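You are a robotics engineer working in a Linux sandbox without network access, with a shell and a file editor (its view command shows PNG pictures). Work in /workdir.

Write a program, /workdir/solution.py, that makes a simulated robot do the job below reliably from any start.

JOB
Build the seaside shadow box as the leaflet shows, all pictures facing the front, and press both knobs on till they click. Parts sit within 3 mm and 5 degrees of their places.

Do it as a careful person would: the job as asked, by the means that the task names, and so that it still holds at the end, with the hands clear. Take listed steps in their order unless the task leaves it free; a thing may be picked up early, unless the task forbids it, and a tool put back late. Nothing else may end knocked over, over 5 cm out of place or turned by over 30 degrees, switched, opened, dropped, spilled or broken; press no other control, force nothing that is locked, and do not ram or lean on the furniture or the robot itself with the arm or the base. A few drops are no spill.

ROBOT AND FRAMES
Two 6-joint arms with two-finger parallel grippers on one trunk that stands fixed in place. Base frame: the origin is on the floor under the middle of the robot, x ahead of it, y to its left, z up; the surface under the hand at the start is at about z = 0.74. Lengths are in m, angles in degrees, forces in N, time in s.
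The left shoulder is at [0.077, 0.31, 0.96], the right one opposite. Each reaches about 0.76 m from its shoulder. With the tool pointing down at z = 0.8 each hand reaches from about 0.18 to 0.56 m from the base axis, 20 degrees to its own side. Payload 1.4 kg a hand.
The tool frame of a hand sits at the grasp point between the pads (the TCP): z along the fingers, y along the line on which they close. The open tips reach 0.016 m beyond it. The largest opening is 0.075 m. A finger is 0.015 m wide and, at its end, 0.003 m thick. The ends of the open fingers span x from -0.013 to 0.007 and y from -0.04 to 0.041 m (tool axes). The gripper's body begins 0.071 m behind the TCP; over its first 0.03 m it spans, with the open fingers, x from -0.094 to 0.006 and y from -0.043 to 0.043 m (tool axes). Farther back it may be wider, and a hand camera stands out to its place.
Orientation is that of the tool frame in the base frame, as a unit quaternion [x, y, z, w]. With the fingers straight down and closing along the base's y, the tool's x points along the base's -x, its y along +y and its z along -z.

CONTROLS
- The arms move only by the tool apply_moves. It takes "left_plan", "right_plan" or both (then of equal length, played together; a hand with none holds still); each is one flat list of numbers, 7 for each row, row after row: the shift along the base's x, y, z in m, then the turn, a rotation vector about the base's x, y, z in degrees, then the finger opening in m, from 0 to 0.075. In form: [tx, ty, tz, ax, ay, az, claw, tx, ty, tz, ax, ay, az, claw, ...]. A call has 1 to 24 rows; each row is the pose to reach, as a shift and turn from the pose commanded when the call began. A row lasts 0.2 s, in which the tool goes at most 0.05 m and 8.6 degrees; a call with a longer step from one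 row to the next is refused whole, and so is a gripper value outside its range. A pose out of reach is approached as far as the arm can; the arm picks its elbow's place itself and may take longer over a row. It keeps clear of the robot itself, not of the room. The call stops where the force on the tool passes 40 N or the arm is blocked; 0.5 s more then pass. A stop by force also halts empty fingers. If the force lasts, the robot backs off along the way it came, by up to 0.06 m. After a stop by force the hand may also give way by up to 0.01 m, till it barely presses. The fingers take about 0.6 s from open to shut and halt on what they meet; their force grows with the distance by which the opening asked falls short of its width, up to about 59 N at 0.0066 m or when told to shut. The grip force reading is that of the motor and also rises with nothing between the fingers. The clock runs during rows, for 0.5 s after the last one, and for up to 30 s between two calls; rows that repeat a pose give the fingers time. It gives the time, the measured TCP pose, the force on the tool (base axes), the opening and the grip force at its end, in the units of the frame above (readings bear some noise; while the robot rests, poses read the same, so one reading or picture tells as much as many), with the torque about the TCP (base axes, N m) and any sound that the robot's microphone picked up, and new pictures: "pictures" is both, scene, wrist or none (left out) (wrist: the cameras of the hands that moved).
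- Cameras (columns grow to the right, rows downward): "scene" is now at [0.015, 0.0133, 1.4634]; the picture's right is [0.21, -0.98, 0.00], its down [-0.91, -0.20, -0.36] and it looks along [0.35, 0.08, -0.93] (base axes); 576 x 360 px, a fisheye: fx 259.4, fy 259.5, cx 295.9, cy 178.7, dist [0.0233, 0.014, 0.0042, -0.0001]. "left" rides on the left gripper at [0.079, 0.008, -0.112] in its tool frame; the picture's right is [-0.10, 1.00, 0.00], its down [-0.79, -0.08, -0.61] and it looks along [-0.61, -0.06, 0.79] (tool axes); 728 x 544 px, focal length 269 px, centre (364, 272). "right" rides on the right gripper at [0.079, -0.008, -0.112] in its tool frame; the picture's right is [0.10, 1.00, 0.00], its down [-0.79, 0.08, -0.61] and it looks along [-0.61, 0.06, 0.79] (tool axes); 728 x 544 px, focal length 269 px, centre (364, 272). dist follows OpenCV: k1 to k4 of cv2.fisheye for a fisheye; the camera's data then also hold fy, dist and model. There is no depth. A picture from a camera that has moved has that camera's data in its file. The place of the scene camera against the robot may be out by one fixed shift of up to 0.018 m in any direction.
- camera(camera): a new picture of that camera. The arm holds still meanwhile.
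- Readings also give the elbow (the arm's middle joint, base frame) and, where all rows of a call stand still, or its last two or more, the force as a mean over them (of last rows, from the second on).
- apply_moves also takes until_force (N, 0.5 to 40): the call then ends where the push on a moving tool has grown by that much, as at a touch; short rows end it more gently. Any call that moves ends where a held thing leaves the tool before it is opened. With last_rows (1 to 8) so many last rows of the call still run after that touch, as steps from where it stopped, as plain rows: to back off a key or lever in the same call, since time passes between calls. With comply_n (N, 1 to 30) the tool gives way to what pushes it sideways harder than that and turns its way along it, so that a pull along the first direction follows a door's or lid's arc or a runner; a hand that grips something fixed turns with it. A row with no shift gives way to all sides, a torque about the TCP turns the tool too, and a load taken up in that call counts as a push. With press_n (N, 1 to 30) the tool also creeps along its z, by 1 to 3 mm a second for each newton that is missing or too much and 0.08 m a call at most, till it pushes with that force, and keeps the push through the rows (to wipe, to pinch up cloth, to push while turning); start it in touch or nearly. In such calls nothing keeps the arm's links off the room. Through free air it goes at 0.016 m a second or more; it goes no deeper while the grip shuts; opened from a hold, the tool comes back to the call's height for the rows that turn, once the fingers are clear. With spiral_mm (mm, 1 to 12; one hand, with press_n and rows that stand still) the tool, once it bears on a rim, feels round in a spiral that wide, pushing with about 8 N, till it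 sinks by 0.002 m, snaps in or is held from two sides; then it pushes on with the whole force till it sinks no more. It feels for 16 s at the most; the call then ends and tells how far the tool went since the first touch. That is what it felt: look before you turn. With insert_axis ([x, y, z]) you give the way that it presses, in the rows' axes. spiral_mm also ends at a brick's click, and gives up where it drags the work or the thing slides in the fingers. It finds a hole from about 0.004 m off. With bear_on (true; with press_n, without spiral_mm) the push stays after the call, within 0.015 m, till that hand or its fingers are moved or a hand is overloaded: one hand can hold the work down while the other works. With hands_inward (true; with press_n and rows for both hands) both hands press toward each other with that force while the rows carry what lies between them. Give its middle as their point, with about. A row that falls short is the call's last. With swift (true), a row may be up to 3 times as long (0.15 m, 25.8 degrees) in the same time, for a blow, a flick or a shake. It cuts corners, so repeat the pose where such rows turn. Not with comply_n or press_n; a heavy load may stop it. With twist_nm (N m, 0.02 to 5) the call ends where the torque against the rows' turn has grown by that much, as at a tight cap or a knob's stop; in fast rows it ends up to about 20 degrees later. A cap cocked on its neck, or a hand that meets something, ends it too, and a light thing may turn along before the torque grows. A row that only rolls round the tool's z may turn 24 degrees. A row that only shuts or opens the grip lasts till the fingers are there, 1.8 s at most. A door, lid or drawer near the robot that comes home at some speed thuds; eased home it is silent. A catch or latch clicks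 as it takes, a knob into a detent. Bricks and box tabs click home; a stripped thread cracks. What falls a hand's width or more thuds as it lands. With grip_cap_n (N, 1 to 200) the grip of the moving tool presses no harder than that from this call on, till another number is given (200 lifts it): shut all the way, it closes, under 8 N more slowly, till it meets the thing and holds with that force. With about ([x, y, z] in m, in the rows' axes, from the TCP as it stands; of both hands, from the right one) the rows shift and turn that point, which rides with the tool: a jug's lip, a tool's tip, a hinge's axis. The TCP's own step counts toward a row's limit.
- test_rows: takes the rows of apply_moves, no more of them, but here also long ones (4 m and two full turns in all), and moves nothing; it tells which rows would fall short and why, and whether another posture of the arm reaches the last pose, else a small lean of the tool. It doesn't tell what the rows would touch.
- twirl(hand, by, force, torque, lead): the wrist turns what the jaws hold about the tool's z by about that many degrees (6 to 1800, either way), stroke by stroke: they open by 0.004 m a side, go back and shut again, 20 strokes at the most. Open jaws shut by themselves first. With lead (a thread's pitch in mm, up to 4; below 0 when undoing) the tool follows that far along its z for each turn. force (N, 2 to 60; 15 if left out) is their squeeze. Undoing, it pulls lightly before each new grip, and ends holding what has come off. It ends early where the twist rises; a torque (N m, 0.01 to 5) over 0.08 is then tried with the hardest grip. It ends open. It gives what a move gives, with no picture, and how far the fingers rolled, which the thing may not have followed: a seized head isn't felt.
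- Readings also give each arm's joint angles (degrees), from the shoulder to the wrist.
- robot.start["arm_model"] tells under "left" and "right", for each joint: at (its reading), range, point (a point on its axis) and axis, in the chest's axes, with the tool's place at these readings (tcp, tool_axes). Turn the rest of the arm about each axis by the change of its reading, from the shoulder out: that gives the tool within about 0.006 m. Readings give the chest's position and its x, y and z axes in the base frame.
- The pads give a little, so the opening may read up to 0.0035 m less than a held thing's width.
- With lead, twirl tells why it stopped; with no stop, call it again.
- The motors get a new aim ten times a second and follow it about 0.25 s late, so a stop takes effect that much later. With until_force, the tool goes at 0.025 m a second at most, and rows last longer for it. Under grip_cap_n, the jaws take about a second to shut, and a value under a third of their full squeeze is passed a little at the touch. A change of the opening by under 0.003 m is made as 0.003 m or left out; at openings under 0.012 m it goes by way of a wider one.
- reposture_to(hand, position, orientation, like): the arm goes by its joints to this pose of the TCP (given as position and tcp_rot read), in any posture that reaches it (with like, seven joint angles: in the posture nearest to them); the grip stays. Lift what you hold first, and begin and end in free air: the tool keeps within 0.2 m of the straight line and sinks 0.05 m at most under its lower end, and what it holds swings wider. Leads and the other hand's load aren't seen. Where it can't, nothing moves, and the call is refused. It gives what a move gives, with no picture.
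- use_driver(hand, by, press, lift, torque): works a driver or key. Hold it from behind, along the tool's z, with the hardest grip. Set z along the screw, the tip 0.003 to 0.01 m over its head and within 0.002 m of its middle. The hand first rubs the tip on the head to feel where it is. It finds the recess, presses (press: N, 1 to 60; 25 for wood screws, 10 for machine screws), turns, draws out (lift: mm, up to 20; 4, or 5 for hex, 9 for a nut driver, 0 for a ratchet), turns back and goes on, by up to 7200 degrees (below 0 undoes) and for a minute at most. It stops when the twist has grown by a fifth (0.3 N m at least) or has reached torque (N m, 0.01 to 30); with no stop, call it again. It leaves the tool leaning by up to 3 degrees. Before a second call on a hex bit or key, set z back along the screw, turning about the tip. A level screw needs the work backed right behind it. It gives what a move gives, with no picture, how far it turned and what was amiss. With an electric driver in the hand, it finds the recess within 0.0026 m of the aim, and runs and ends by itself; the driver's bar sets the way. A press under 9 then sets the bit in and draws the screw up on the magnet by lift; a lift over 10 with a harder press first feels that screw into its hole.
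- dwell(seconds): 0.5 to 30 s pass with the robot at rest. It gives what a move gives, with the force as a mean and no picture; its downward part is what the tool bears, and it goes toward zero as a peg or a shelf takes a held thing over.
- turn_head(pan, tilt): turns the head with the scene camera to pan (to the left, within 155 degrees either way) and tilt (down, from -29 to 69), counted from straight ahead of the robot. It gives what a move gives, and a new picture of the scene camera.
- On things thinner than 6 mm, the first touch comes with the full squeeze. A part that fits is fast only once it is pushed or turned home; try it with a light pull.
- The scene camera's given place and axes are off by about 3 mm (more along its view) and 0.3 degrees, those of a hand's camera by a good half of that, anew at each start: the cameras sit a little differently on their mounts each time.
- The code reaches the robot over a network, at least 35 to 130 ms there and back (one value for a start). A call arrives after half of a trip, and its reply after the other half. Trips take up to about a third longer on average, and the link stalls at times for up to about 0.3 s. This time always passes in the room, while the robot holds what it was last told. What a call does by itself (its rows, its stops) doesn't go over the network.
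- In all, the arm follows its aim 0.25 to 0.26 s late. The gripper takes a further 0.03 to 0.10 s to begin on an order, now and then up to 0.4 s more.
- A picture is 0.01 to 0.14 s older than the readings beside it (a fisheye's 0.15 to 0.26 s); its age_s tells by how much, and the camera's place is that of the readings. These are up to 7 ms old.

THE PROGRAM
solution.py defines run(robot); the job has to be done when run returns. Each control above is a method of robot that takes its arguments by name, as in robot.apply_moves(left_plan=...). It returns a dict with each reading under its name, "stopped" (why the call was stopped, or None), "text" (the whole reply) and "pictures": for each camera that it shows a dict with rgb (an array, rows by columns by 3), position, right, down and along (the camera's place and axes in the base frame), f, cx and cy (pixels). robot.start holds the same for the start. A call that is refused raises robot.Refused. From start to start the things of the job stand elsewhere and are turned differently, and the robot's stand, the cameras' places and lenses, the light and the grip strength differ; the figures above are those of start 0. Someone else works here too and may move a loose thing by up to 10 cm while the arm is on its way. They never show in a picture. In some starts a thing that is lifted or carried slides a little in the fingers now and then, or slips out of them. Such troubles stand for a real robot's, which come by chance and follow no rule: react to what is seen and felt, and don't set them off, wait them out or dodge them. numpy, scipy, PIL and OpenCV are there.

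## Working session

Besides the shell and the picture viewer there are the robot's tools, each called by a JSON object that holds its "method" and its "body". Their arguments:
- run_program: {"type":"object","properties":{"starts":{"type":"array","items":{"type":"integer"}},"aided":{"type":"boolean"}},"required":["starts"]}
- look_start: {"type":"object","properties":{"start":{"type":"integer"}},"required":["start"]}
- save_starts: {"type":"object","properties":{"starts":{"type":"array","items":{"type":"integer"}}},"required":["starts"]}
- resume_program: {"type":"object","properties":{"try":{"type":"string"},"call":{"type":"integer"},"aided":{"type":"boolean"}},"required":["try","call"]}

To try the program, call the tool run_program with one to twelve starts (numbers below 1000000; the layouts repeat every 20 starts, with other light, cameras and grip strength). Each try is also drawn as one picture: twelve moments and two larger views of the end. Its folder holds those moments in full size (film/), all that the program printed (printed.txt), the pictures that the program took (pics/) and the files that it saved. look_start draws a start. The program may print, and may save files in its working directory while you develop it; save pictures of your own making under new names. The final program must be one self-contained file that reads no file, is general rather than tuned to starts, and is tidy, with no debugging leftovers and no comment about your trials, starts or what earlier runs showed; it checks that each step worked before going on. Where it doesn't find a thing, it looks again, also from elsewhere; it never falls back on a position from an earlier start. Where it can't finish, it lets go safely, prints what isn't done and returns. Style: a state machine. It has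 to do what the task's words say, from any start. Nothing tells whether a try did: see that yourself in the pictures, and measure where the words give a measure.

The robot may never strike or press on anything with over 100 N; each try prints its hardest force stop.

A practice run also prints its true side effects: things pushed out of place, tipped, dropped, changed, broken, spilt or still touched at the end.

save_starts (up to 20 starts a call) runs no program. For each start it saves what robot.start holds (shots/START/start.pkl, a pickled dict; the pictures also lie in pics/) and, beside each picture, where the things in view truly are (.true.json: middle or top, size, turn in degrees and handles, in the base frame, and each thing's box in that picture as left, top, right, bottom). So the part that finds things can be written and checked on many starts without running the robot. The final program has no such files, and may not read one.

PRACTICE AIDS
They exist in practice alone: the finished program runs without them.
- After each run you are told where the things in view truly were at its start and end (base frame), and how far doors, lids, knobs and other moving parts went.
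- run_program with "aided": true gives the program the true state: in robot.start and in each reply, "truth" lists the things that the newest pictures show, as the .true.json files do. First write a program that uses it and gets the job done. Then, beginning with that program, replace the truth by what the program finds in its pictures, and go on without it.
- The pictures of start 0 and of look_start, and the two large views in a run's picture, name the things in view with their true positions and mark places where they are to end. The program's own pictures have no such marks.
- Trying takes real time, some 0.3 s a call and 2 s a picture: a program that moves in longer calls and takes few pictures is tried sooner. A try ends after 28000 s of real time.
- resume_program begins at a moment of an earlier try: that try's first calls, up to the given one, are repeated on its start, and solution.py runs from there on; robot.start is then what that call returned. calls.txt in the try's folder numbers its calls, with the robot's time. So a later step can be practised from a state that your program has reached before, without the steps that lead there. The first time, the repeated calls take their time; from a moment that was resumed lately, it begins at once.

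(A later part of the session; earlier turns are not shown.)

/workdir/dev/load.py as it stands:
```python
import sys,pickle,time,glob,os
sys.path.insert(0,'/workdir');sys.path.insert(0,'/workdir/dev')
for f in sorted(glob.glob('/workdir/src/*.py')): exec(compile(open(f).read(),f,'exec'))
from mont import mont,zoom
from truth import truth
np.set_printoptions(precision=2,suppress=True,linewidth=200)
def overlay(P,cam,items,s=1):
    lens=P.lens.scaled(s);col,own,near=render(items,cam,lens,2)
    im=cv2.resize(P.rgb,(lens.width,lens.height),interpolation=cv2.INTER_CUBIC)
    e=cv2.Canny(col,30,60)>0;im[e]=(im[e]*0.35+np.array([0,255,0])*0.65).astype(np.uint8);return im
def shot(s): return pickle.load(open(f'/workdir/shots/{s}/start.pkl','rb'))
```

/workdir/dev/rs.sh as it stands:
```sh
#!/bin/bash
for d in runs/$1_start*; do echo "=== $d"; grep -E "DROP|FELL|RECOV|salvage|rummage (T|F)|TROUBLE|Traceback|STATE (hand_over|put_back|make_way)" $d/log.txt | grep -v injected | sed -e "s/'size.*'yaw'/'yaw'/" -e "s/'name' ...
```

```bash
cd /workdir; bash dev/rs.sh 048 | cut -c1-420; cat src/67_hunt.py; grep -n "holder" src/*.py
```

```text
=== runs/048_start249

200 DROP top 0.52: fell [0.406, -0.187, 0.799], yaw: -165.0, tilt: 41, foot_top_z: [0.747, 0.851]} [2 views err(3 6 -1) y-0.4 t41/41 52s]
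    212 salv (right, (0 0 11), z(0.00 0.00 -1.00), clasp, None, skew 0, open 0.034) 3s |221  STATE make_way top frame
250 DROP top 0.17: fell [-0.605, -1.033, 0.014], yaw: -63.0, tilt: 180, foot_top_z: [0.0, 0.028]} |275  TROUBLE the dropped top frame is not in sight |293  TROUBLE the top frame is not in sight fell [-0.605, -1.033, 0.014], yaw: -63.0, tilt: 180, foot_top_z: [0.0, 0.028]} |321  TROUBLE the dropped top frame is not in sight |335  TROUBLE the top frame is not in sight fell [-0.605, -1.033, 0.014], yaw: -63.0, tilt: 180
=== runs/048_start250
 |39  STATE make_way left side panel
254 DROP top 0.70: fell [0.387, -0.221, 0.813], yaw: 72.0, tilt: 42, foot_top_z: [0.74, 0.887]} [2 views err(-2 -3 -1) y-0.1 t42/42 61s]
    266 salv (right, (0 0 11), z(0.00 0.00 -1.00), clasp, None, skew 0, open 0.034) 3s
277 DROP top 0.64: fell [0.36, -0.204, 0.809], yaw: 67.0, tilt: 42, foot_top_z: [0.74, 0.878]} [2 views err(-2 -1 -1) y-0.5 t41/42 56s]
    289 salv (right, (0 0 11), z(0.00 0.00 -1.00), clasp, None, skew 0, open 0.034) 1s RECOVERED
328 DROP front 0.65: fell [0.443, -0.312, 0.756], yaw: -37.0, tilt: 0, foot_top_z: [0.747, 0.764]} [2 views err(-2 -1 -0) y82.6 t3/0 4s]
353 DROP front 0.54: fell [0.439, -0.259, 0.748], yaw: -18.0, tilt: 0, foot_top_z: [0.74, 0.757]} [2 views err(-2 -1 1) y36.3 t1/0 6s] RECOVERED
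406 DROP back 0.41: fell [0.48, -0.315, 0.756], yaw: -8.0, tilt: 0, foot_top_z: [0.747, 0.764]} [2 views err(-2 -1 -1) y-66.3 t2/0 3s]
429 DROP back 0.15: fell [0.478, -0.316, 0.756], yaw: -8.0, tilt: 0, foot_top_z: [0.747, 0.764]} [2 views err(-2 -2 -0) y-5.6 t2/0 5s] RECOVERED
=== runs/048_start251

201 DROP top 0.17: fell [0.37, -0.277, 0.767], yaw: 148.0, tilt: 5, foot_top_z: [0.747, 0.786]} [2 views err(0 2 -1) y-0.1 t5/5 52s]
221 DROP top 0.29: fell [0.367, -0.277, 0.767], yaw: 148.0, tilt: 5, foot_top_z: [0.747, 0.786]} [2 views err(1 3 -1) y-0.3 t5/5 39s] RECOVERED
275 DROP front 0.85: fell [0.554, -0.03, 0.762], yaw: -9.0, tilt: 90, foot_top_z: [0.75, 0.775]} |301  TROUBLE the dropped front knob is not in sight
328 DROP front 0.71: fell [0.554, -0.03, 0.762], yaw: -9.0, tilt: 90, foot_top_z: [0.75, 0.775]} |356  TROUBLE the dropped front knob is not in sight |378  TROUBLE the front knob is not seen in the fingers RECOVERED fell [0.554, -0.03, 0.763], yaw: -9.0, tilt: 90, foot_top_z: [0.75, 0.775]} |423  Traceback (most recent call last):
=== runs/048_start252

209 DROP top 0.33: fell [0.312, -0.233, 0.764], yaw: 9.0, tilt: 5, foot_top_z: [0.741, 0.787]} [2 views err(8 3 -0) y0.5 t5/5 43s]
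228 DROP top 0.25: fell [0.308, -0.234, 0.764], yaw: 9.0, tilt: 5, foot_top_z: [0.741, 0.787]} [2 views err(9 4 -0) y0.2 t5/5 62s] RECOVERED
276 DROP front 0.58: fell [0.463, -0.204, 0.756], yaw: -27.0, tilt: 0, foot_top_z: [0.747, 0.764]} [2 views err(9 4 -1) y-81.1 t0/0 10s]
297 DROP front 0.35: fell [0.476, -0.076, 0.748], yaw: 30.0, tilt: 180, foot_top_z: [0.74, 0.757]} [2 views err(9 5 1) y-50.1 t179/180 3s]
    309 salv (right, (0 0 9), z(-0.42 -0.42 0.81), clasp, 0.018000000000000002, skew 0, open 0.038) 3s fell [0.402, -0.306, 0.788], yaw: 30.0, tilt: 89, foot_top_z: [0.778, 0.798]} [2 views err(8 4 -1) y0.2 t90/90 10s]
    332 salv (right, (-0 -2 8), z(-0.23 -0.85 -0.47), clasp, 0.018000000000000002, skew 0, open 0.038) 3s fell [0.398, -0.415, 0.787], yaw: -17.0, tilt: 13, foot_top_z: [0.776, 0.798]} [2 views err(8 4 -1) y35.2 t0/0 6s] RECOVERED
395 DROP back 0.27: fell [0.355, -0.44, 0.757], yaw: 128.0, tilt: 90, foot_top_z: [0.748, 0.766]} [2 views err(9 3 0) y-61.4 t91/90 6s]
    407 salv (right, (-0 -1 8), z(-0.21 -0.78 -0.59), clasp, 0.018000000000000002, skew 0, open 0.038) 0s |410  TROUBLE the back knob is not in sight fell [0.44, -0.38, 0.757], yaw: -123.0, tilt: 90, foot_top_z: [0.744, 0.769]} [2 views err(8 4 -1) y0.9 t91/90 3s]
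    421 salv (right, (0 -1 8), z(0.21 -0.78 -0.59), clasp, 0.018000000000000002, skew 0, open 0.038) 0s fell [0.409, -0.306, 0.787], yaw: 38.0, tilt: 13, foot_top_z: [0.776, 0.798]} [2 views err(8 4 -1) y-48.0 t0/0 3s]
453 DROP back 0.54: fell [0.363, -0.124, 0.748], yaw: -29.0, tilt: 180, foot_top_z: [0.74, 0.757]} [3 views err(9 5 2) y-24.2 t178/180 6s]
    469 salv (right, (0 0 10), z(0.45 0.12 0.88), clasp, 0.018000000000000002, skew 0, open 0.038) 3s fell [0.405, -0.306, 0.787], yaw: 20.0, tilt: 98, foot_top_z: [0.774, 0.801]} [2 views err(8 4 -1) y-0.4 t90/90 3s]
    492 salv (right, (-0 -2 8), z(0.00 -0.88 -0.47), clasp, 0.018000000000000002, skew 0, open 0.038) 1s fell [0.398, -0.413, 0.787], yaw: 76.0, tilt: 13, foot_top_z: [0.776, 0.798]} [2 views err(9 4 -1) y-63.9 t0/0 3s] RECOVERED
=== runs/048_start253

221 DROP top 0.52: fell [0.322, -0.126, 0.767], yaw: 81.0, tilt: 5, foot_top_z: [0.746, 0.787]} [2 views err(6 -3 -1) y0.7 t5/5 61s]
245 DROP top 0.65: fell [0.332, -0.082, 0.816], yaw: 86.0, tilt: 41, foot_top_z: [0.747, 0.884]} [2 views err(6 -3 -0) y0.3 t41/41 48s]
    257 salv (right, (0 0 11), z(0.00 0.00 -1.00), clasp, None, skew 0, open 0.034) 1s RECOVERED
294 DROP front 0.50: fell [0.416, -0.087, 0.756], yaw: -22.0, tilt: 0, foot_top_z: [0.747, 0.764]} [2 views err(6 -1 -0) y83.4 t2/0 5s]
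316 DROP front 0.80: fell [0.187, 0.192, 0.009], yaw: -70.0, tilt: 90, foot_top_z: [-0.002, 0.02]} |340  TROUBLE the dropped front knob is not in sight fell [0.316, -0.322, 0.756], yaw: -91.0, tilt: 0, foot_top_z: [0.747, 0.764]} |378  TROUBLE the dropped front knob is not in sight fell [0.316, -0.322, 0.756], yaw: -91.0, tilt: 0, foot_top_z: [0.747, 0.764]} |420  TROUBLE the dropped front knob is not in sight fell [
516 DROP back 0.61: fell [0.187, 0.192, 0.009], yaw: -70.0, tilt: 90, foot_top_z: [-0.002, 0.02]} [30 views err(6 -1 -1) y-86.0 t2/0 3s]
540 DROP back 0.74: fell [0.371, -0.109, 0.765], yaw: 135.0, tilt: 0, foot_top_z: [0.756, 0.773]} [3 views err(6 -1 -1) y25.8 t1/0 4s]
    555 salv (right, (0 0 4), z(0.00 0.00 -1.00), clasp, None, skew 0, open 0.038) 2s RECOVERED
=== runs/048_start254

210 DROP top 0.18: fell [0.306, -0.434, 0.765], yaw: 81.0, tilt: 9, foot_top_z: [0.74, 0.791]} [2 views err(-1 1 -0) y0.5 t8/9 43s]
232 DROP top 0.52: fell [0.378, -0.33, 0.77], yaw: 138.0, tilt: 9, foot_top_z: [0.74, 0.801]} [2 views err(-2 2 -0) y-0.2 t9/9 56s] RECOVERED
279 DROP front 0.22: fell [0.494, -0.546, 0.756], yaw: 161.0, tilt: 0, foot_top_z: [0.747, 0.764]} [2 views err(-2 1 -1) y6.3 t1/0 10s]
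305 DROP front 0.84: fell [0.391, -0.227, 0.748], yaw: 68.0, tilt: 0, foot_top_z: [0.74, 0.757]} [3 views err(-2 3 1) y1.2 t0/0 6s] |325  TROUBLE the front knob is not in sight fell  331  794 FELL front knob None [2 views err(-3 3 1) y-80.0 t0/0 9s] |339  TROUBLE the front knob is not in sight fell  345  837 FELL front knob None [2 views err(-3 3 1) y-71.7 t0/0 4s] |353  TROUBLE the front knob is not in sight fell  3
399 DROP back 0.74: fell [0.427, -0.139, 0.859], yaw: 105.0, tilt: 0, foot_top_z: [0.85, 0.867]} [2 views err(-3 3 -0) y-7.0 t0/0 4s]
    411 salv (right, (0 0 4), z(0.00 0.00 -1.00), clasp, None, skew 0, open 0.038) 2s
422 DROP back 0.20: fell [0.428, -0.139, 0.859], yaw: 104.0, tilt: 0, foot_top_z: [0.85, 0.867]} [2 views err(-3 3 0) y-1.4 t0/0 7s]
    434 salv (right, (0 0 4), z(0.00 0.00 -1.00), clasp, None, skew 0, open 0.038) 2s RECOVERED
=== runs/048_start255

226 DROP top 0.14: fell [0.373, -0.242, 0.761], yaw: -7.0, tilt: 0, foot_top_z: [0.747, 0.775]} [2 views err(-0 -1 -0) y-0.3 t0/0 61s]
247 DROP top 0.17: fell [0.372, -0.243, 0.761], yaw: -7.0, tilt: 0, foot_top_z: [0.747, 0.775]} [2 views err(0 -1 -0) y-0.4 t0/0 44s] RECOVERED
302 DROP front 0.49: fell [0.417, -0.311, 0.756], yaw: 44.0, tilt: 0, foot_top_z: [0.747, 0.764]} [2 views err(-0 -2 -0) y20.2 t2/0 8s]
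326 DROP front 0.65: fell [0.412, -0.146, 0.748], yaw: -139.0, tilt: 180, foot_top_z: [0.74, 0.757]} [2 views err(-1 -1 1) y-77.3 t179/180 9s]
    338 salv (right, (0 0 10), z(0.41 0.23 0.88), clasp, 0.018000000000000002, skew 0, open 0.038) 4s fell [0.442, -0.296, 0.79], yaw: -147.0, tilt: 98, foot_top_z: [0.777, 0.802]} [2 views err(-1 -2 -1) y0.8 t88/90 8s]
    359 salv (right, (-0 -1 8), z(-0.21 -0.78 -0.59), clasp, 0.018000000000000002, skew 0, open 0.038) 1s fell [0.441, -0.408, 0.784], yaw: -70.0, tilt: 5, foot_top_z: [0.774, 0.794]} [2 views err(-2 -2 -0) y32.5 t2/0 4s] RECOVERED
422 DROP back 0.72: fell [0.577, -0.087, 0.749], yaw: 27.0, tilt: 90, foot_top_z: [0.74, 0.758]} [2 views err(1 -1 0) y-0.6 t88/90 3s]
    435 salv (right, (1 -1 8), z(0.44 -0.76 -0.47), clasp, 0.018000000000000002, skew 0, open 0.027) 1s fell [0.445, -0.408, 0.785], yaw: -169.0, tilt: 14, foot_top_z: [0.774, 0.796]} [2 views err(-0 -2 -0) y78.3 t3/0 3s]
475 DROP back 0.61: fell [0.438, -0.136, 0.748], yaw: -82.0, tilt: 180, foot_top_z: [0.74, 0.757]} [2 views err(1 -0 1) y-29.3 t177/180 3s]
    487 salv (right, (0 0 10), z(0.33 -0.33 0.88), clasp, 0.018000000000000002, skew 0, open 0.038) 1s fell [0.443, -0.297, 0.791], yaw: -118.0, tilt: 99, foot_top_z: [0.778, 0.803]} [2 views err(-0 0 -2) y0.5 t92/90 3s]
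    509 salv (right, (0 -1 8), z(0.40 -0.70 -0.59), clasp, 0.018000000000000002, skew 0, open 0.038) 1s fell [0.398, -0.403, 0.787], yaw: 76.0, tilt: 164, foot_top_z: [0.777, 0.798]} [2 views err(-0 -1 -0) y-86.2 t177/180 3s]
    529 salv (right, (1 -1 8), z(0.57 -0.57 0.59), clasp, 0.018000000000000002, skew 0, open 0.038) 1s fell [0.396, -0.301, 0.789], yaw: -8.0, tilt: 88, foot_top_z: [0.776, 0.802]} [2 views err(0 -1 -2) y0.9 t89/90 4s]
    551 salv (right, (-0 -2 8), z(-0.23 -0.85 -0.47), clasp, 0.018000000000000002, skew 0, open 0.038) 1s fell [0.441, -0.411, 0.786], yaw: 0.0, tilt: 15, foot_top_z: [0.774, 0.797]} [2 views err(-0 -1 -0) y-43.6 t3/0 3s] RECOVERED
=== runs/048_start256

218 DROP top 0.40: fell [0.363, -0.293, 0.767], yaw: -66.0, tilt: 5, foot_top_z: [0.747, 0.786]} [2 views err(3 -4 -2) y-0.7 t5/5 47s]
240 DROP top 0.71: fell [0.383, -0.145, 0.804], yaw: 30.0, tilt: 77, foot_top_z: [0.74, 0.869]} [2 views err(3 -4 -0) y-0.3 t77/77 51s]
    252 salv (right, (0 -0 14), z(-0.50 0.00 -0.87), clasp, None, skew 0, open 0.034) 2s RECOVERED
291 DROP front 0.22: fell [0.38, -0.447, 0.756], yaw: 53.0, tilt: 0, foot_top_z: [0.747, 0.764]} [2 views err(2 -4 0) y-66.4 t3/0 9s]
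314 DROP front 0.48: fell [0.444, -0.275, 0.756], yaw: 105.0, tilt: 0, foot_top_z: [0.747, 0.764]} [2 views err(3 -4 -1) y-57.1 t2/0 4s] RECOVERED
366 DROP back 0.53: fell [0.457, -0.313, 0.756], yaw: -77.0, tilt: 0, foot_top_z: [0.747, 0.764]} [2 views err(2 -4 -0) y-74.0 t2/0 6s]
389 DROP back 0.56: fell [0.448, -0.188, 0.748], yaw: 63.0, tilt: 180, foot_top_z: [0.74, 0.757]} [2 views err(4 -4 1) y-50.1 t178/180 3s]
    401 salv (right, (1 0 8), z(0.78 0.21 0.59), clasp, 0.018000000000000002, skew 0, open 0.038) 2s fell [0.355, -0.437, 0.786], yaw: 172.0, tilt: 87, foot_top_z: [0.774, 0.799]} [2 views err(1 -5 -1) y0.6 t87/90 7s]
    422 salv (right, (-1 -3 8), z(-0.25 -0.95 -0.17), clasp, 0.018000000000000002, skew 0, open 0.038) 1s fell [0.403, -0.442, 0.791], yaw: -153.0, tilt: 32, foot_top_z: [0.777, 0.804]} [2 views err(1 -5 -1) y-3.0 t2/0 3s] RECOVERED
# ---------------------------------------------------------------------------
# Finding a part that has been dropped
# ---------------------------------------------------------------------------
class Hunt:
    """Fits a stand-in for the part to pictures from several places, as one picture tells little of its distance."""

    def __init__(self, kit, part):
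        self.kit, self.part, self.dropped, self.belief = kit, part, part.pose(), Belief()
        self.place, self.views, self.leads = np.r_[apply(self.dropped, part.middle)[:2], TABLE_Z], [], []
        self.double = self.belief.add(Thing(part.name, part.mesh, None, self.dropped), LOOSE)

    def attitudes(self):
        """The turns with which the part may lie flat, and those with which it may lean on something."""
        def turned(yaws, axis, tips):
            return [turn("z", heading(self.dropped) + yaw) @ turn(axis, tip) for yaw in yaws for tip in tips]

        if self.part in self.kit.knobs:
            return turned(range(0, 360, 15), "x", (90,)) + turned((0,), "x", (0, 180)), []
        if self.part is self.kit.lid:
            yaws = range(0, 180, 12)
            return turned(yaws, "x", (0, 180)), (turned(yaws, "x", (25, -25, 50, -50, 75, -75, 105, -105, 155, -155))
                                                 + turned(yaws, "y", (20, -20, 45, -45)))
        step = 0.9 / self.part.mesh.size()
        return (turned(np.arange(0, 360, step), "x", (90, -90)),
                turned(np.arange(-28, 29, step), "x", (0, 25, -25, 50, -50, 70, -70, 112, -112)))

    def stances(self, view):
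        """Poses in which the part may have come to rest: near where it fell, or for a knob at each red patch."""
        kit, part, steps = self.kit, self.part, (range(-1, 2) if len(self.views) < 4 else range(-3, 4))
        lying, leaning = self.attitudes()
        if part in kit.knobs:
            places = [spot - (0, 0, 12 * MM) for z in (0, POST_TOP * MM)
                      for spot in view.red_spots(TABLE_Z + z + 0.015, 0.018) if not kit.crowded(spot, kit.things())]
        else:
            places = [self.place + (0.06 * x, 0.06 * y, 0) for x in steps for y in steps]
            places += [place + (0, 0, (POST_TOP - 8) * MM) for place in places if part is kit.lid]
        for place in places:
            raised, floor = place[2] > TABLE_Z + 0.05, max(kit.level(place), place[2])
            if not raised or gap(shift(*place[:2], TABLE_Z), kit.box.pose())[0] < 0.1:
                for T in lying + leaning * int(not raised and np.abs(place - self.place).max() < 0.1):
                    T = T @ shift(*-part.middle)
                    yield shift(*place[:2], floor - apply(T, part.mesh.corners)[:, 2].min()) @ T

    def scored(self, view, guess, distance, shrink):
        view.ground = SLATE if self.kit.level(apply(guess, self.part.middle)) > TABLE_Z else None
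        return view.slid([self.double], guess, distance, shrink)

    def fitted(self, guess, views):
        """Fits the part to some pictures from a guess. Gives its merit, its pose, and in how many it shows clearly."""
        double, others = self.double, self.kit.things()
        for _ in range(2):
            self.belief.put(double, None, guess, sigmas(8, 12))
            matches = []
            for view in views:
                matches.append(view.study([double], others, None if matches else 3)[double])
                ray = pointing(self.part.middle, (inverse(double.pose()) @ view.camera.pose())[:3, 3])
                self.belief.loosen(double, sigmas((0.7, 0.7, 8), (5, 5, 1)), ray)
                lowest = min(apply(double.pose(), double.mesh.corners), key=operator.itemgetter(2))
                if lowest[2] < TABLE_Z:
                    rising = adjoint(shift(*-lowest) @ double.pose()) @ self.belief.slopes(double)
                    self.belief.tell(rising[2:3], [TABLE_Z - lowest[2]], [MM])
            guess = double.pose()
        merits = [self.scored(view, guess, 0.002, 1)[0] * match.share * match.seen * np.sqrt(match.count)
                  for view, match in zip(views, matches)]
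        shown = sum(match.clear and merit > 2.5 for match, merit in zip(matches, merits))
        return sum(merits) * (1 - self.part.upright * gap(guess, self.dropped)[1] / 600), guess, shown

    def take(self, shot):
        """Takes in one more view. Gives the part's pose once two pictures agree on it, else None."""
        part, screens, small = self.part, shot.screens(), self.part in self.kit.knobs
        view = View(self.belief, shot.picture, Thing("camera", None, None, shot.camera.pose()), lambda: screens)
        view.explained = [thing.item() for thing in self.kit.things()]
        self.belief.add(view.camera, sigmas(0.01, 0.001))
        self.views.insert(0, view)
        guesses = self.stances(view)
        coarse = 4 if part is self.kit.lid else 2
        for distance, shrink in ((0.04, coarse), (0.008, coarse // 2))[small:]:
            ranked = sorted((self.scored(view, guess, distance, shrink) for guess in guesses), key=by_first)
            guesses = [guess for _, guess in ranked[::-1][:60]]
        known = [part.board.pose() @ part.holder, self.kit.box.pose() @ part.seat]
        singles = sorted((self.fitted(guess, [view]) for guess in distinct(known + guesses, 12)), key=by_first)
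        fresh = distinct([guess for _, guess, _ in singles[::-1]], 3)
        if small and singles[-1][2]:
            self.place = np.r_[apply(fresh[0], part.middle)[:2], TABLE_Z]
        if len(self.views) == 1:
            self.leads = [(guess, view) for guess in fresh]
            return None
        leads = self.leads[:3] + [(guess, view) for guess in fresh]
        found = [(*self.fitted(guess, [first] + [other for other in self.views if other is not first][:2]), first)
                 for guess, first in leads]
        found.sort(key=by_first, reverse=True)
        self.leads = [(guess, first) for _, guess, _, first in found]
        twin = found[0][1] @ shift(*part.middle) @ turn("y", 180) @ shift(*-part.middle)
        _, place, shown = max(found[0][:3], self.fitted(twin, self.views[:3]), key=by_first)
        return place if shown > 1 else None


src/40_parts.py:150:# For each cutout: its mesh, the length of its tab, its holder on the board, its socket in the box,
src/40_parts.py:189:def board_mesh(holders, rails=()):
src/40_parts.py:191:    for (x, y), length, depth in holders:
src/65_kit.py:79:    above the seat it meets its socket, grooves or pins, depth how deep it stands in its holder, and short
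src/65_kit.py:95:        self.upright, self.board, self.holder, self.crowns, self.holds = depth > 0, None, None, [], []
src/65_kit.py:103:        """How far the hand has to rise from a grip to be clear of it, or to have drawn it out of its holder."""
src/65_kit.py:122:        slots = [(holder, length, 9.5) for _, length, holder, _, _, _ in CUTOUTS.values()]
src/65_kit.py:123:        slots += [(holder, 100, HOLDER_DEPTH) for holder in SIDE_HOLDERS]
src/65_kit.py:124:        long_slots = [(holder, 152, HOLDER_DEPTH) for holder in (SKY_HOLDER, PANE_HOLDER)]
src/65_kit.py:128:        for name, (mesh, _, holder, socket, height, offsets) in CUTOUTS.items():
src/65_kit.py:133:            self.stand(cutout, holder)
src/65_kit.py:136:        for name, x, holder in zip(("left side panel", "right side panel"), (-82.4, 82.4), SIDE_HOLDERS):
src/65_kit.py:138:            self.stand(Part(name, side_mesh(), "left", grips, 4, seat, grooves, HOLDER_DEPTH, (0, 180), 5), holder)
src/65_kit.py:141:        for name, mesh, y, holder in (("sky", sky_mesh(), 56.4, SKY_HOLDER), ("pane", pane_mesh(), -56.4, PANE_HOLDER)):
src/65_kit.py:142:            self.stand(Part(name, mesh, "right", grips, 4, at(0, y, FLOOR_TOP), grooves, HOLDER_DEPTH, short=5), holder)
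src/65_kit.py:161:                        self.boards["left"]: [(at(*holder, BOARD_TOP + 3), 10.7 * MM) for holder, _, _ in slots],
src/65_kit.py:167:    def stand(self, part, holder):
src/65_kit.py:168:        part.board, part.holder = self.boards[part.side], at(*holder, BOARD_TOP)
src/65_kit.py:169:        part.parent, part.local = part.board, part.holder
src/65_kit.py:246:        """A fallen part has been found at a pose. It may have come down in its seat, in its holder, or on its base."""
src/65_kit.py:249:        for base, local in [(self.box, part.seat)] + [(part.board, part.holder)] * part.upright:
src/67_hunt.py:80:        known = [part.board.pose() @ part.holder, self.kit.box.pose() @ part.seat]
src/70_plan.py:413:    def lookouts(self, arm, holder, part, seated):
src/70_plan.py:416:        It is to be seen where it is, and also with the holder's tool at the pose that seats it.
src/70_plan.py:418:        tools = holder.pose(), seated
src/70_plan.py:419:        company = np.vstack([holder.balls(angles) for angles in holder.solve(tools)[0]])
src/70_plan.py:420:        scenery = [thing.item() for thing in self.kit.things() if thing is not part] + holder.links() + [TRUNK]
src/70_plan.py:429:                items = [(part.mesh, held @ part.local), *hand_items(held, holder.width), *hand_items(tool, arm.width)]
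src/80_job.py:171:            part.holder = inverse(part.board.pose()) @ shift(x=forward) @ part.pose()
src/80_job.py:288:        self.fitting = Fitting(self.arms[part.side], part, part.board, part.holder, part.depth, part.depth + 0.03)
```

```bash
cd /workdir; awk '$1>=305 && $1<=345' runs/048_start254/log.txt | cut -c1-200; cat dev/lk.py | tail -30
```

```text
 305  732 DROP front knob share 0.84 (0.378 -0.210 0.904)
 305  732 TROUBLE injected drop
 305  732 STATE recover front knob 
 306  733   jaws 28.0 (-0.0 0.0 -0.1)(-0.0 0.0 -0.0) F(0.0 -0.1 0.2) T(-0.01 -0.03 -0.01)
 307  734   jaws 0.0 (0.2 -0.1 -0.2)(0.0 -0.0 -0.0) F(2.4 -0.3 0.1) T(0.03 0.01 -0.01)
 308  734   jaws 11.9 (0.2 -0.1 0.3)(0.0 -0.0 -0.0) F(2.9 0.1 0.3) T(-0.04 0.04 0.03)
 308  734 STATE survey front knob 
 310  738   reach right (0.186 -0.480 0.990) (-0.4 1.4 -0.7)(0.4 0.6 0.0) q (-57 -3 105 75 91 -3) off (-0.1 -0.1 0.1 3.6 -0.6 0.9) w11.9
 311  740 FELL front knob {'name': 'corner knob', 'centre': [0.391, -0.227, 0.748], 'size': [0.018, 0.018, 0.017], 'yaw': 68.0, 'tilt': 0, 'foot_top_z': [0.74, 0.757]}
 311  740 STATE rummage front knob 
 313  745   reach right (0.375 -0.257 0.855) (0.4 1.1 3.3)(0.3 -0.2 -0.1) q (-8 22 114 39 61 6) off (-0.1 -0.1 0.1 3.6 -0.6 0.9) w11.9
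 314  746   look#69R box  500:0.81:0.95 d3.6 (-0.5 2.0 1.0)(0.7 0.0 -0.0) err(-2 3 0) y0.5 t0/0 
 314  748     rummage False front knob at (0.386 -0.225 0.751) yaw-102 tilt1 err(-5 2 3) y10.5 t1/0 1s
 316  753   reach right (0.449 -0.186 0.867) (-1.2 1.8 -0.2)(0.3 -0.5 0.0) q (16 12 120 22 103 94) off (-0.1 -0.1 0.1 3.4 -0.5 0.8) w11.9
 317  755   look#70R box  500:0.77:0.92 d4.8 (1.7 0.3 1.1)(0.3 -0.3 0.1) err(-2 3 0) y0.5 t0/0 
 317  760     rummage False front knob at (0.386 -0.225 0.751) yaw-108 tilt1  5s
 320  767   reach right (0.474 -0.202 0.847) (-0.9 0.1 -0.8)(0.1 -0.1 -0.1) q (18 31 95 45 85 -89) off (-0.1 -0.1 0.1 3.5 -0.4 0.8) w11.9
 321  769   look#71R box  500:0.90:0.86 d2.6 (-0.7 -0.5 -0.2)(0.5 0.1 -0.0) err(-2 3 0) y0.5 t0/0 
 321  775     rummage True front knob at (0.389 -0.224 0.749) yaw-111 tilt0 err(-2 3 1) y1.2 t0/0 6s
 321  777 STATE pick front knob x0 lean0 yaw90
 324  784   reach right (0.389 -0.225 0.789) (-0.1 -0.0 2.1)(-0.3 0.6 0.1) q (6 25 121 30 91 95) off (-0.1 -0.1 0.0 3.4 -0.3 0.8) w42.0
 325  785   look#72R box  500:0.63:0.82 d6.6 (-0.4 -0.5 -0.1)(0.3 -0.1 -0.2) err(-2 2 0) y0.5 t0/0 
 325  786   seek front knob False (0.389 -0.224 0.740) 0 
 325  786     spot front knob 0:0.00 d3.2 (0.0 0.0 0.0)(0.0 0.0 0.0)  => (24.3 29.5 -109.6)(-0.1 -0.0 104.5)
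 325  786 TROUBLE the front knob is not in sight
 325  786 STATE recover front knob 
 326  786   jaws 28.0 (0.0 0.0 0.0)(-0.0 0.0 0.0) F(0.2 -0.1 -0.1) T(-0.02 0.01 -0.03)
 327  787   jaws 42.0 (-0.1 -0.2 0.1)(0.0 -0.0 0.1) F(0.1 0.3 0.8) T(-0.01 0.00 0.03)
 328  789   glide (0.3 0.9 1.2)(0.2 -0.1 -0.1) w42.0 F(-0.4 -0.2 -0.5) T(0.04 -0.02 0.00)
 328  789 STATE survey front knob 
 330  792   reach right (0.186 -0.480 0.990) (-1.4 -0.5 -1.7)(-0.0 0.3 0.2) q (-57 -3 104 75 90 -3) off (-0.1 -0.1 0.0 3.4 -0.3 0.7) w42.0
 331  794 FELL front knob None
 331  794 STATE rummage front knob 
 333  799   reach right (0.398 -0.242 0.865) (-0.9 -1.7 1.4)(-0.3 0.1 0.0) q (9 20 106 57 75 -107) off (-0.1 -0.1 0.0 3.4 -0.3 0.7) w42.0
 334  801   look#74R box  500:0.94:0.97 d2.7 (-1.0 0.7 -0.6)(0.1 0.1 0.2) err(-3 3 0) y0.5 t0/0 
 334  803     rummage False front knob at (0.389 -0.226 0.752) yaw-8 tilt0 err(-2 1 4) y-76.2 t0/0 1s
 336  807   reach right (0.338 -0.273 0.866) (-0.1 -1.2 -1.0)(-0.4 0.0 -0.2) q (14 15 114 52 115 48) off (-0.1 -0.1 0.0 3.3 -0.2 0.8) w42.0
 337  809   look#75R box  500:0.94:0.93 d5.1 (-1.6 0.0 0.5)(0.1 0.1 -0.1) err(-3 2 0) y0.4 t0/0 
 337  818     rummage True front knob at (0.388 -0.224 0.749) yaw-12 tilt0 err(-3 3 1) y-80.0 t0/0 9s
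 337  823 STATE pick front knob x0 lean0 yaw90
 338  827   reach right (0.388 -0.225 0.789) (-0.2 1.6 0.4)(0.3 0.2 -0.1) q (6 25 121 32 90 95) off (-0.0 -0.1 0.0 3.2 -0.2 0.9) w42.0
 339  829   look#76R box  500:0.67:0.84 d5.7 (1.1 -2.0 0.2)(0.2 -0.2 -0.3) err(-2 2 0) y0.4 t0/0 
 339  829   seek front knob False (0.388 -0.224 0.740) 0 
 339  829     spot front knob 0:0.00 d3.3 (0.0 0.0 0.0)(0.0 0.0 0.0)  => (24.0 28.5 -109.6)(-0.1 -0.0 104.6)
 339  829 TROUBLE the front knob is not in sight
 339  829 STATE recover front knob 
 340  830   jaws 28.0 (0.0 0.0 0.0)(-0.0 -0.0 -0.0) F(0.1 -0.1 0.0) T(0.03 -0.04 0.02)
 341  830   jaws 42.0 (-0.1 -0.1 0.1)(-0.0 -0.0 0.1) F(-0.6 0.2 1.0) T(-0.01 0.04 0.01)
 342  832   glide (-0.0 0.9 1.7)(0.2 0.0 -0.0) w42.0 F(0.3 0.2 -2.3) T(0.02 -0.03 0.02)
 342  832 STATE survey front knob 
 344  835   reach right (0.186 -0.480 0.990) (0.6 -1.1 -1.1)(-0.0 0.4 0.3) q (-57 -3 105 75 90 -2) off (-0.0 -0.1 0.1 3.2 -0.2 0.7) w42.0
 345  837 FELL front knob None
 345  837 STATE rummage front knob 
"""usage: lk.py RUN LOOK[,LOOK..] [crop x0,y0,x1,y1] : picture beside overlay after refit"""
exec(open('/workdir/dev/load.py').read())
import json
from PIL import Image
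_d=open('/workdir/dev/dbg.py').read()
exec(_d[_d.index('def f3'):_d.index('TNAME')]);exec(_d[_d.index('def unsnap'):_d.index('def wrap_method')])
class R0:
    def __init__(s,start): s.start=start
def open_run(run):
    d=glob.glob(f'/workdir/runs/*{run}')[-1];S=pickle.load(open(d+'/snaps.pkl','rb'))
    st=dict(S['start']);st['pictures']={c:dict(json.load(open(f'{d}/pics/000_{c}.json')),rgb=np.zeros((544,728,3),np.uint8)) for c in('left','right')}
    S['files']=sorted((f for f in glob.glob(d+'/pics/*.png') if '/000_' not in f),key=lambda f:int(os.path.basename(f).split('_')[0]))
    assert len(S['files'])==len(S['looks']),(len(S['files']),len(S['looks']))
    return Job(R0(st)),S
def get_view(job,S,n):
    s=S['looks'][n];unsnap(job,s);side,c=list(s['shot'].items())[0]
    fs=[S['files'][n]]
    c=dict(c,rgb=np.array(Image.open(fs[0]).convert('RGB')))
    N={t.name:t for t in job.belief.things};N[None]=None;main=[(x[0],[N[n] for n in x[1:]]) for x in s['steps'] if x[0]!='rummage']
    if side=='scene': return View(job.belief,overhead_picture(c)[0],job.head),main
    return View(job.belief,hand_picture(c),job.arms[side].camera,job.screens),main
if __name__=='__main__':
    job,S=open_run(sys.argv[1]);rows=[]
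    box=[int(x) for x in sys.argv[3].split(',')] if len(sys.argv)>3 else [200,130,530,420]
    for n in map(int,sys.argv[2].split(',')):
        v,main=get_view(job,S,n);m=[getattr(job,f)(v,*a) for f,a in main];print(n,[vars(x) if isinstance(x,Match) else x for x in m])
        k=min(10,760/(box[2]-box[0]));o=overlay(v.picture,v.camera.pose(),[t.item() for t in job.kit.things()]+v.screens(),k)
        raw=cv2.resize(v.picture.rgb,o.shape[1::-1],interpolation=cv2.INTER_CUBIC);sl=np.s_[int(box[1]*k):int(box[3]*k),int(box[0]*k):int(box[2]*k)]
        rows.append(np.hstack([raw[sl],o[sl]]))
    Image.fromarray(np.vstack(rows)).save('/workdir/v/a.png')
```

```bash
cd /workdir; sed -n 72,267p src/65_kit.py
```

```text
            for grip, _ in grips_at(place, leans=(0, 10, -10, 20, -20, 28, -28, 36, -36))]


class Part(Thing):
    """A thing to be built in.

    seat is its pose in the box, and turns are the yaws under which it looks the same. entry is how far
    above the seat it meets its socket, grooves or pins, depth how deep it stands in its holder, and short
    how far above the seat it may seem to stop when it is down.
    crowns are the grips, right at its top, for setting it upright once it stands in the box, and holds
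    are further ways to take it up once it has fallen.
    """

    def __init__(self, name, mesh, side, grips, thickness, seat, entry, depth=0.0, turns=(0,), short=2.0):
        super().__init__(name, mesh, None, np.eye(4))
        self.side, self.seat, self.turns = side, seat, [turn("z", yaw) for yaw in turns]
        self.thickness, self.entry, self.depth, self.short = np.multiply((thickness, entry, depth, short), MM)
        self.height, self.sole = mesh.packed().corners[:, 2].max(), mesh.corners[mesh.corners[:, 2] < 0.1 * MM]
        self.middle = (mesh.corners.min(0) + mesh.corners.max(0)) / 2
        self.skin = np.pad(mesh.skin(), ((0, 0), (0, 1)))
        self.tolerance = sigmas((0.6, 0.5, 2.0), (1.0, 0.7, min(np.degrees(MM / np.ptp(self.skin[:, 0])), 2)))
        body, own = hand_probes(0), Obstacles([(mesh, np.eye(4))])
        self.grips = [(grip, cost) for grip, cost in grips if own.clearance(grip, body[body[:, 3] > 0]) > 0.012]
        self.upright, self.board, self.holder, self.crowns, self.holds = depth > 0, None, None, [], []
        self.fallen, self.clasp = False, None

    def girth(self):
        """How far it keeps the fingers apart, as it is held now."""
        return self.clasp or self.thickness

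    def lift(self, grip):
        """How far the hand has to rise from a grip to be clear of it, or to have drawn it out of its holder."""
        return max(self.height - apply(grip, PINCH)[2], self.depth) + 0.016

    def sway(self):
        """How far its top is off because it leans on what it stands in."""
        return self.height * np.radians(tilt(self.local))


IN_SLOT = sigmas((0.25, 0.2, 0.15), (1.0, 0.15, 0.3))
LOOSE = sigmas((10, 10, 6), (5, 5, 8))


class Kit:
    """Everything on the table. The parts are listed in the leaflet's order."""

    def __init__(self, belief):
        self.belief, self.parts = belief, []
        self.box, self.leaflet = self.add("box", box_mesh()), self.add("leaflet", leaflet_mesh())
        leans = (0, 15, -15, 30, -30, 45, -45)
        slots = [(holder, length, 9.5) for _, length, holder, _, _, _ in CUTOUTS.values()]
        slots += [(holder, 100, HOLDER_DEPTH) for holder in SIDE_HOLDERS]
        long_slots = [(holder, 152, HOLDER_DEPTH) for holder in (SKY_HOLDER, PANE_HOLDER)]
        self.boards = {"left": self.add("cutout board", board_mesh(slots)),
                       "right": self.add("panel board", board_mesh(long_slots, RAILS))}

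        for name, (mesh, _, holder, socket, height, offsets) in CUTOUTS.items():
            grips = grips_at(at(0, 0, height), offsets, leans[:5])
            cutout = Part(name, mesh, "left", grips, 4, at(*socket, FLOOR_TOP), SOCKET_DEPTH, 9.5)
            cutout.crowns = grips_at(at(0, 0, max(height, cutout.height / MM - 14)), offsets, leans[:5])
            cutout.holds = edge_holds(SPANS[name])
            self.stand(cutout, holder)
        self.cutouts = list(self.parts)
        grooves, grips = POST_TOP - FLOOR_TOP, grips_at(at(0, 0, 66), (0, 15, -15), leans, (0,))
        for name, x, holder in zip(("left side panel", "right side panel"), (-82.4, 82.4), SIDE_HOLDERS):
            seat = at(x, 0, FLOOR_TOP, 90)
            self.stand(Part(name, side_mesh(), "left", grips, 4, seat, grooves, HOLDER_DEPTH, (0, 180), 5), holder)
        self.striped = self.parts[-2:]
        grips = grips_at(at(0, 0, 67), (0, 15, -15, 35, -35), leans)
        for name, mesh, y, holder in (("sky", sky_mesh(), 56.4, SKY_HOLDER), ("pane", pane_mesh(), -56.4, PANE_HOLDER)):
            self.stand(Part(name, mesh, "right", grips, 4, at(0, y, FLOOR_TOP), grooves, HOLDER_DEPTH, short=5), holder)
        self.pane = self.parts[-1]
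        for panel in self.parts[-4:]:
            panel.holds = rim_holds(*np.ptp(panel.mesh.corners, axis=0)[::2] / MM)
        self.lid = Part("top frame", lid_mesh(), "right", grips_at(at(0, 0, 11), (0, 12, -12), leans[:5], (0,)), 14,
                        at(0, 0, POST_TOP), PIN_TOP - POST_TOP, turns=(0, 180))
        lid_top = POST_TOP + LID_THICKNESS
        grips = [(grip, awkward + height / 2) for height in (4, 8)
                 for grip, awkward in grips_at(at(0, 0, height), (0,), leans[:5], (0, 15))]
        self.knobs = [Part(name, knob_mesh(), "right", grips, 18, at(*pin, lid_top), PIN_TOP - lid_top,
                           turns=range(0, 360, 30), short=5.5) for name, pin in zip(("front knob", "back knob"), PINS)]
        self.parts += [belief.add(part, LOOSE) for part in (self.lid, *self.knobs)]
        for part in (self.lid, *self.knobs):
            part.board, part.holds = self.boards["right"], bar_holds() if part is self.lid else roller_holds()
        self.unknown = [*self.boards.values(), self.box, self.leaflet, self.lid, *self.knobs]

        posts = [at(80 * x, 54 * y, POST_TOP - 16, yaw) for x, y in rectangle(-1, 1, -1, 1) for yaw in (0, 90)]
        rails = [at(x, y, BOARD_TOP + 3, 90) for x in RAILS for y in (-35, -85)]
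        self.handles = {self.box: [(post, 16 * MM) for post in posts],
                        self.boards["left"]: [(at(*holder, BOARD_TOP + 3), 10.7 * MM) for holder, _, _ in slots],
                        self.boards["right"]: [(rail, 8 * MM) for rail in rails]}

    def add(self, name, mesh):
        return self.belief.add(Thing(name, mesh, None, np.eye(4)), LOOSE)

    def stand(self, part, holder):
        part.board, part.holder = self.boards[part.side], at(*holder, BOARD_TOP)
        part.parent, part.local = part.board, part.holder
        self.parts.append(self.belief.add(part, IN_SLOT))

    def with_riders(self, thing):
        return [thing] + [part for part in self.parts if part is not thing and part.rides_on(thing)]

    def things(self):
        """The things whose places are known."""
        return [thing for thing in (self.box, *self.boards.values(), self.leaflet, *self.parts)
                if not any(thing.rides_on(other) for other in self.unknown)]

    def level(self, place):
        """The height of the surface, board or table, at a place."""
        for board in self.boards.values():
            if self.lies_on(board, place):
                return TABLE_Z + BOARD_TOP * MM
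        return TABLE_Z

    def lies_on(self, board, place):
        known = board in self.boards.values() and board not in self.unknown
        return known and np.abs(apply(inverse(board.pose()), place)[:2]).max() < 0.14

    def nearest(self, place):
        """The box or board that is nearest to a place."""
        return min((self.box, *self.boards.values()),
                   key=lambda thing: (not self.lies_on(thing, place), np.linalg.norm(thing.pose()[:3, 3] - place)))

    def loose(self):
        """The parts that lie about by themselves."""
        return [part for part in self.parts if part.parent is None and part not in self.unknown]

    def fallen(self):
        return [part for part in self.parts if part.fallen]

    def seek(self, view, thing, middle, distance):
        """Searches a picture for a thing within a distance of a place. Tells whether it was found."""
        things, upright = self.with_riders(thing), turn("z", -90)
        others = [other for other in self.things() if other not in things]
        if thing in self.knobs:
            spots = [spot for spot in view.red_spots(TABLE_Z + 0.018, 0.018)
                     if np.hypot(*(spot - middle)[:2]) < distance and not self.crowded(spot, others)]
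            guesses, reach, sigma = [shift(*spot[:2], self.level(spot)) for spot in spots], 0.005, flat(4, 0.1)
        else:
            if thing is self.lid:
                yaws, z, sigma = range(0, 180, 12), TABLE_Z + 0.012, LOOSE
            else:
                yaws, z, sigma = range(0, 360, 12) if thing is self.box else range(-15, 16, 5), TABLE_Z, flat(10, 8)
                if thing is self.box and thing not in self.unknown:
                    yaws = heading(thing.pose()) + 90 + np.arange(-48, 49, 8)
            spots = np.arange(-int(distance / 0.18), int(distance / 0.18) + 1) * 0.2
            guesses = [shift(middle[0], middle[1] + y, z) @ turn("z", yaw) @ upright for yaw in yaws for y in spots]
            reach = min(distance, 0.17)
        found = view.search(things, guesses, reach, sigma, others).seen
        if found and thing in self.unknown:
            self.unknown.remove(thing)
        return found

    def seek_unknown(self, view):
        """Searches a picture for the things whose places are unknown: first the boards, then the rest near them."""
        left, right = self.boards.values()
        for board, y in ((left, 0.25), (right, -0.33)):
            if board in self.unknown:
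                self.seek(view, board, np.array([0.41, y, TABLE_Z]), 0.2)
        if left not in self.unknown and right not in self.unknown:
            middle, tray = (left.pose()[:3, 3] + right.pose()[:3, 3]) / 2, right.pose()[:3, 3]
            places = {self.box: (middle, 0.2), self.leaflet: (middle + (0.2, 0, 0), 0.17), self.lid: (tray, 0.2)}
            for thing, (place, distance) in {**places, **dict.fromkeys(self.knobs, (tray, 0.3))}.items():
                if thing in self.unknown and thing not in self.fallen():
                    self.seek(view, thing, place, distance)

    def lose(self, part):
        """A part has fallen, and may lie any way round."""
        self.belief.attach(part, None)
        part.fallen, part.clasp = True, None
        self.unknown += [part] * (part not in self.unknown)

    def regain(self, part, place):
        """A fallen part has been found at a pose. It may have come down in its seat, in its holder, or on its base."""
        self.unknown.remove(part)
        self.belief.put(part, None, place, sigmas(1.5, 1.5))
        for base, local in [(self.box, part.seat)] + [(part.board, part.holder)] * part.upright:
            if any(within(place, base.pose() @ local @ turned, 4 * MM, 7) for turned in part.turns):
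                self.belief.put(part, base, local, IN_SLOT)
                part.fallen = False
        level = self.level(place[:3, 3])
        if part in self.knobs and tilt(place) < 15 and place[2, 3] < level + 4 * MM:
            self.belief.put(part, None, shift(*apply(place, part.middle)[:2], level), flat(1.5, 0.1))

    def stands(self, part):
        """Whether the top frame or a knob rests the right way up on the table or on a board."""
        rest = part.pose()[2, 3] - self.level(part.pose()[:3, 3])
        return not part.upright and tilt(part.pose()) < 12 and rest < (0.02 if part is self.lid else 0.001)

    def crowded(self, spot, others):
        """Whether a red patch there belongs to another knob or to a cutout."""
        return any(np.hypot(*(spot - thing.pose()[:3, 3])[:2]) < (0.012 if thing in self.knobs else 0.05)
                   for thing in others if thing in self.knobs + self.cutouts)
```

```bash
cd /workdir; python3 dev/lk.py 048_start254 72 100,50,630,500 | cut -c1-400
```

```text
72 [1.5985419590064036, {'agreement': (), 'count': 0, 'share': 0.0, 'seen': False, 'clear': False, 'missing': False}]
```

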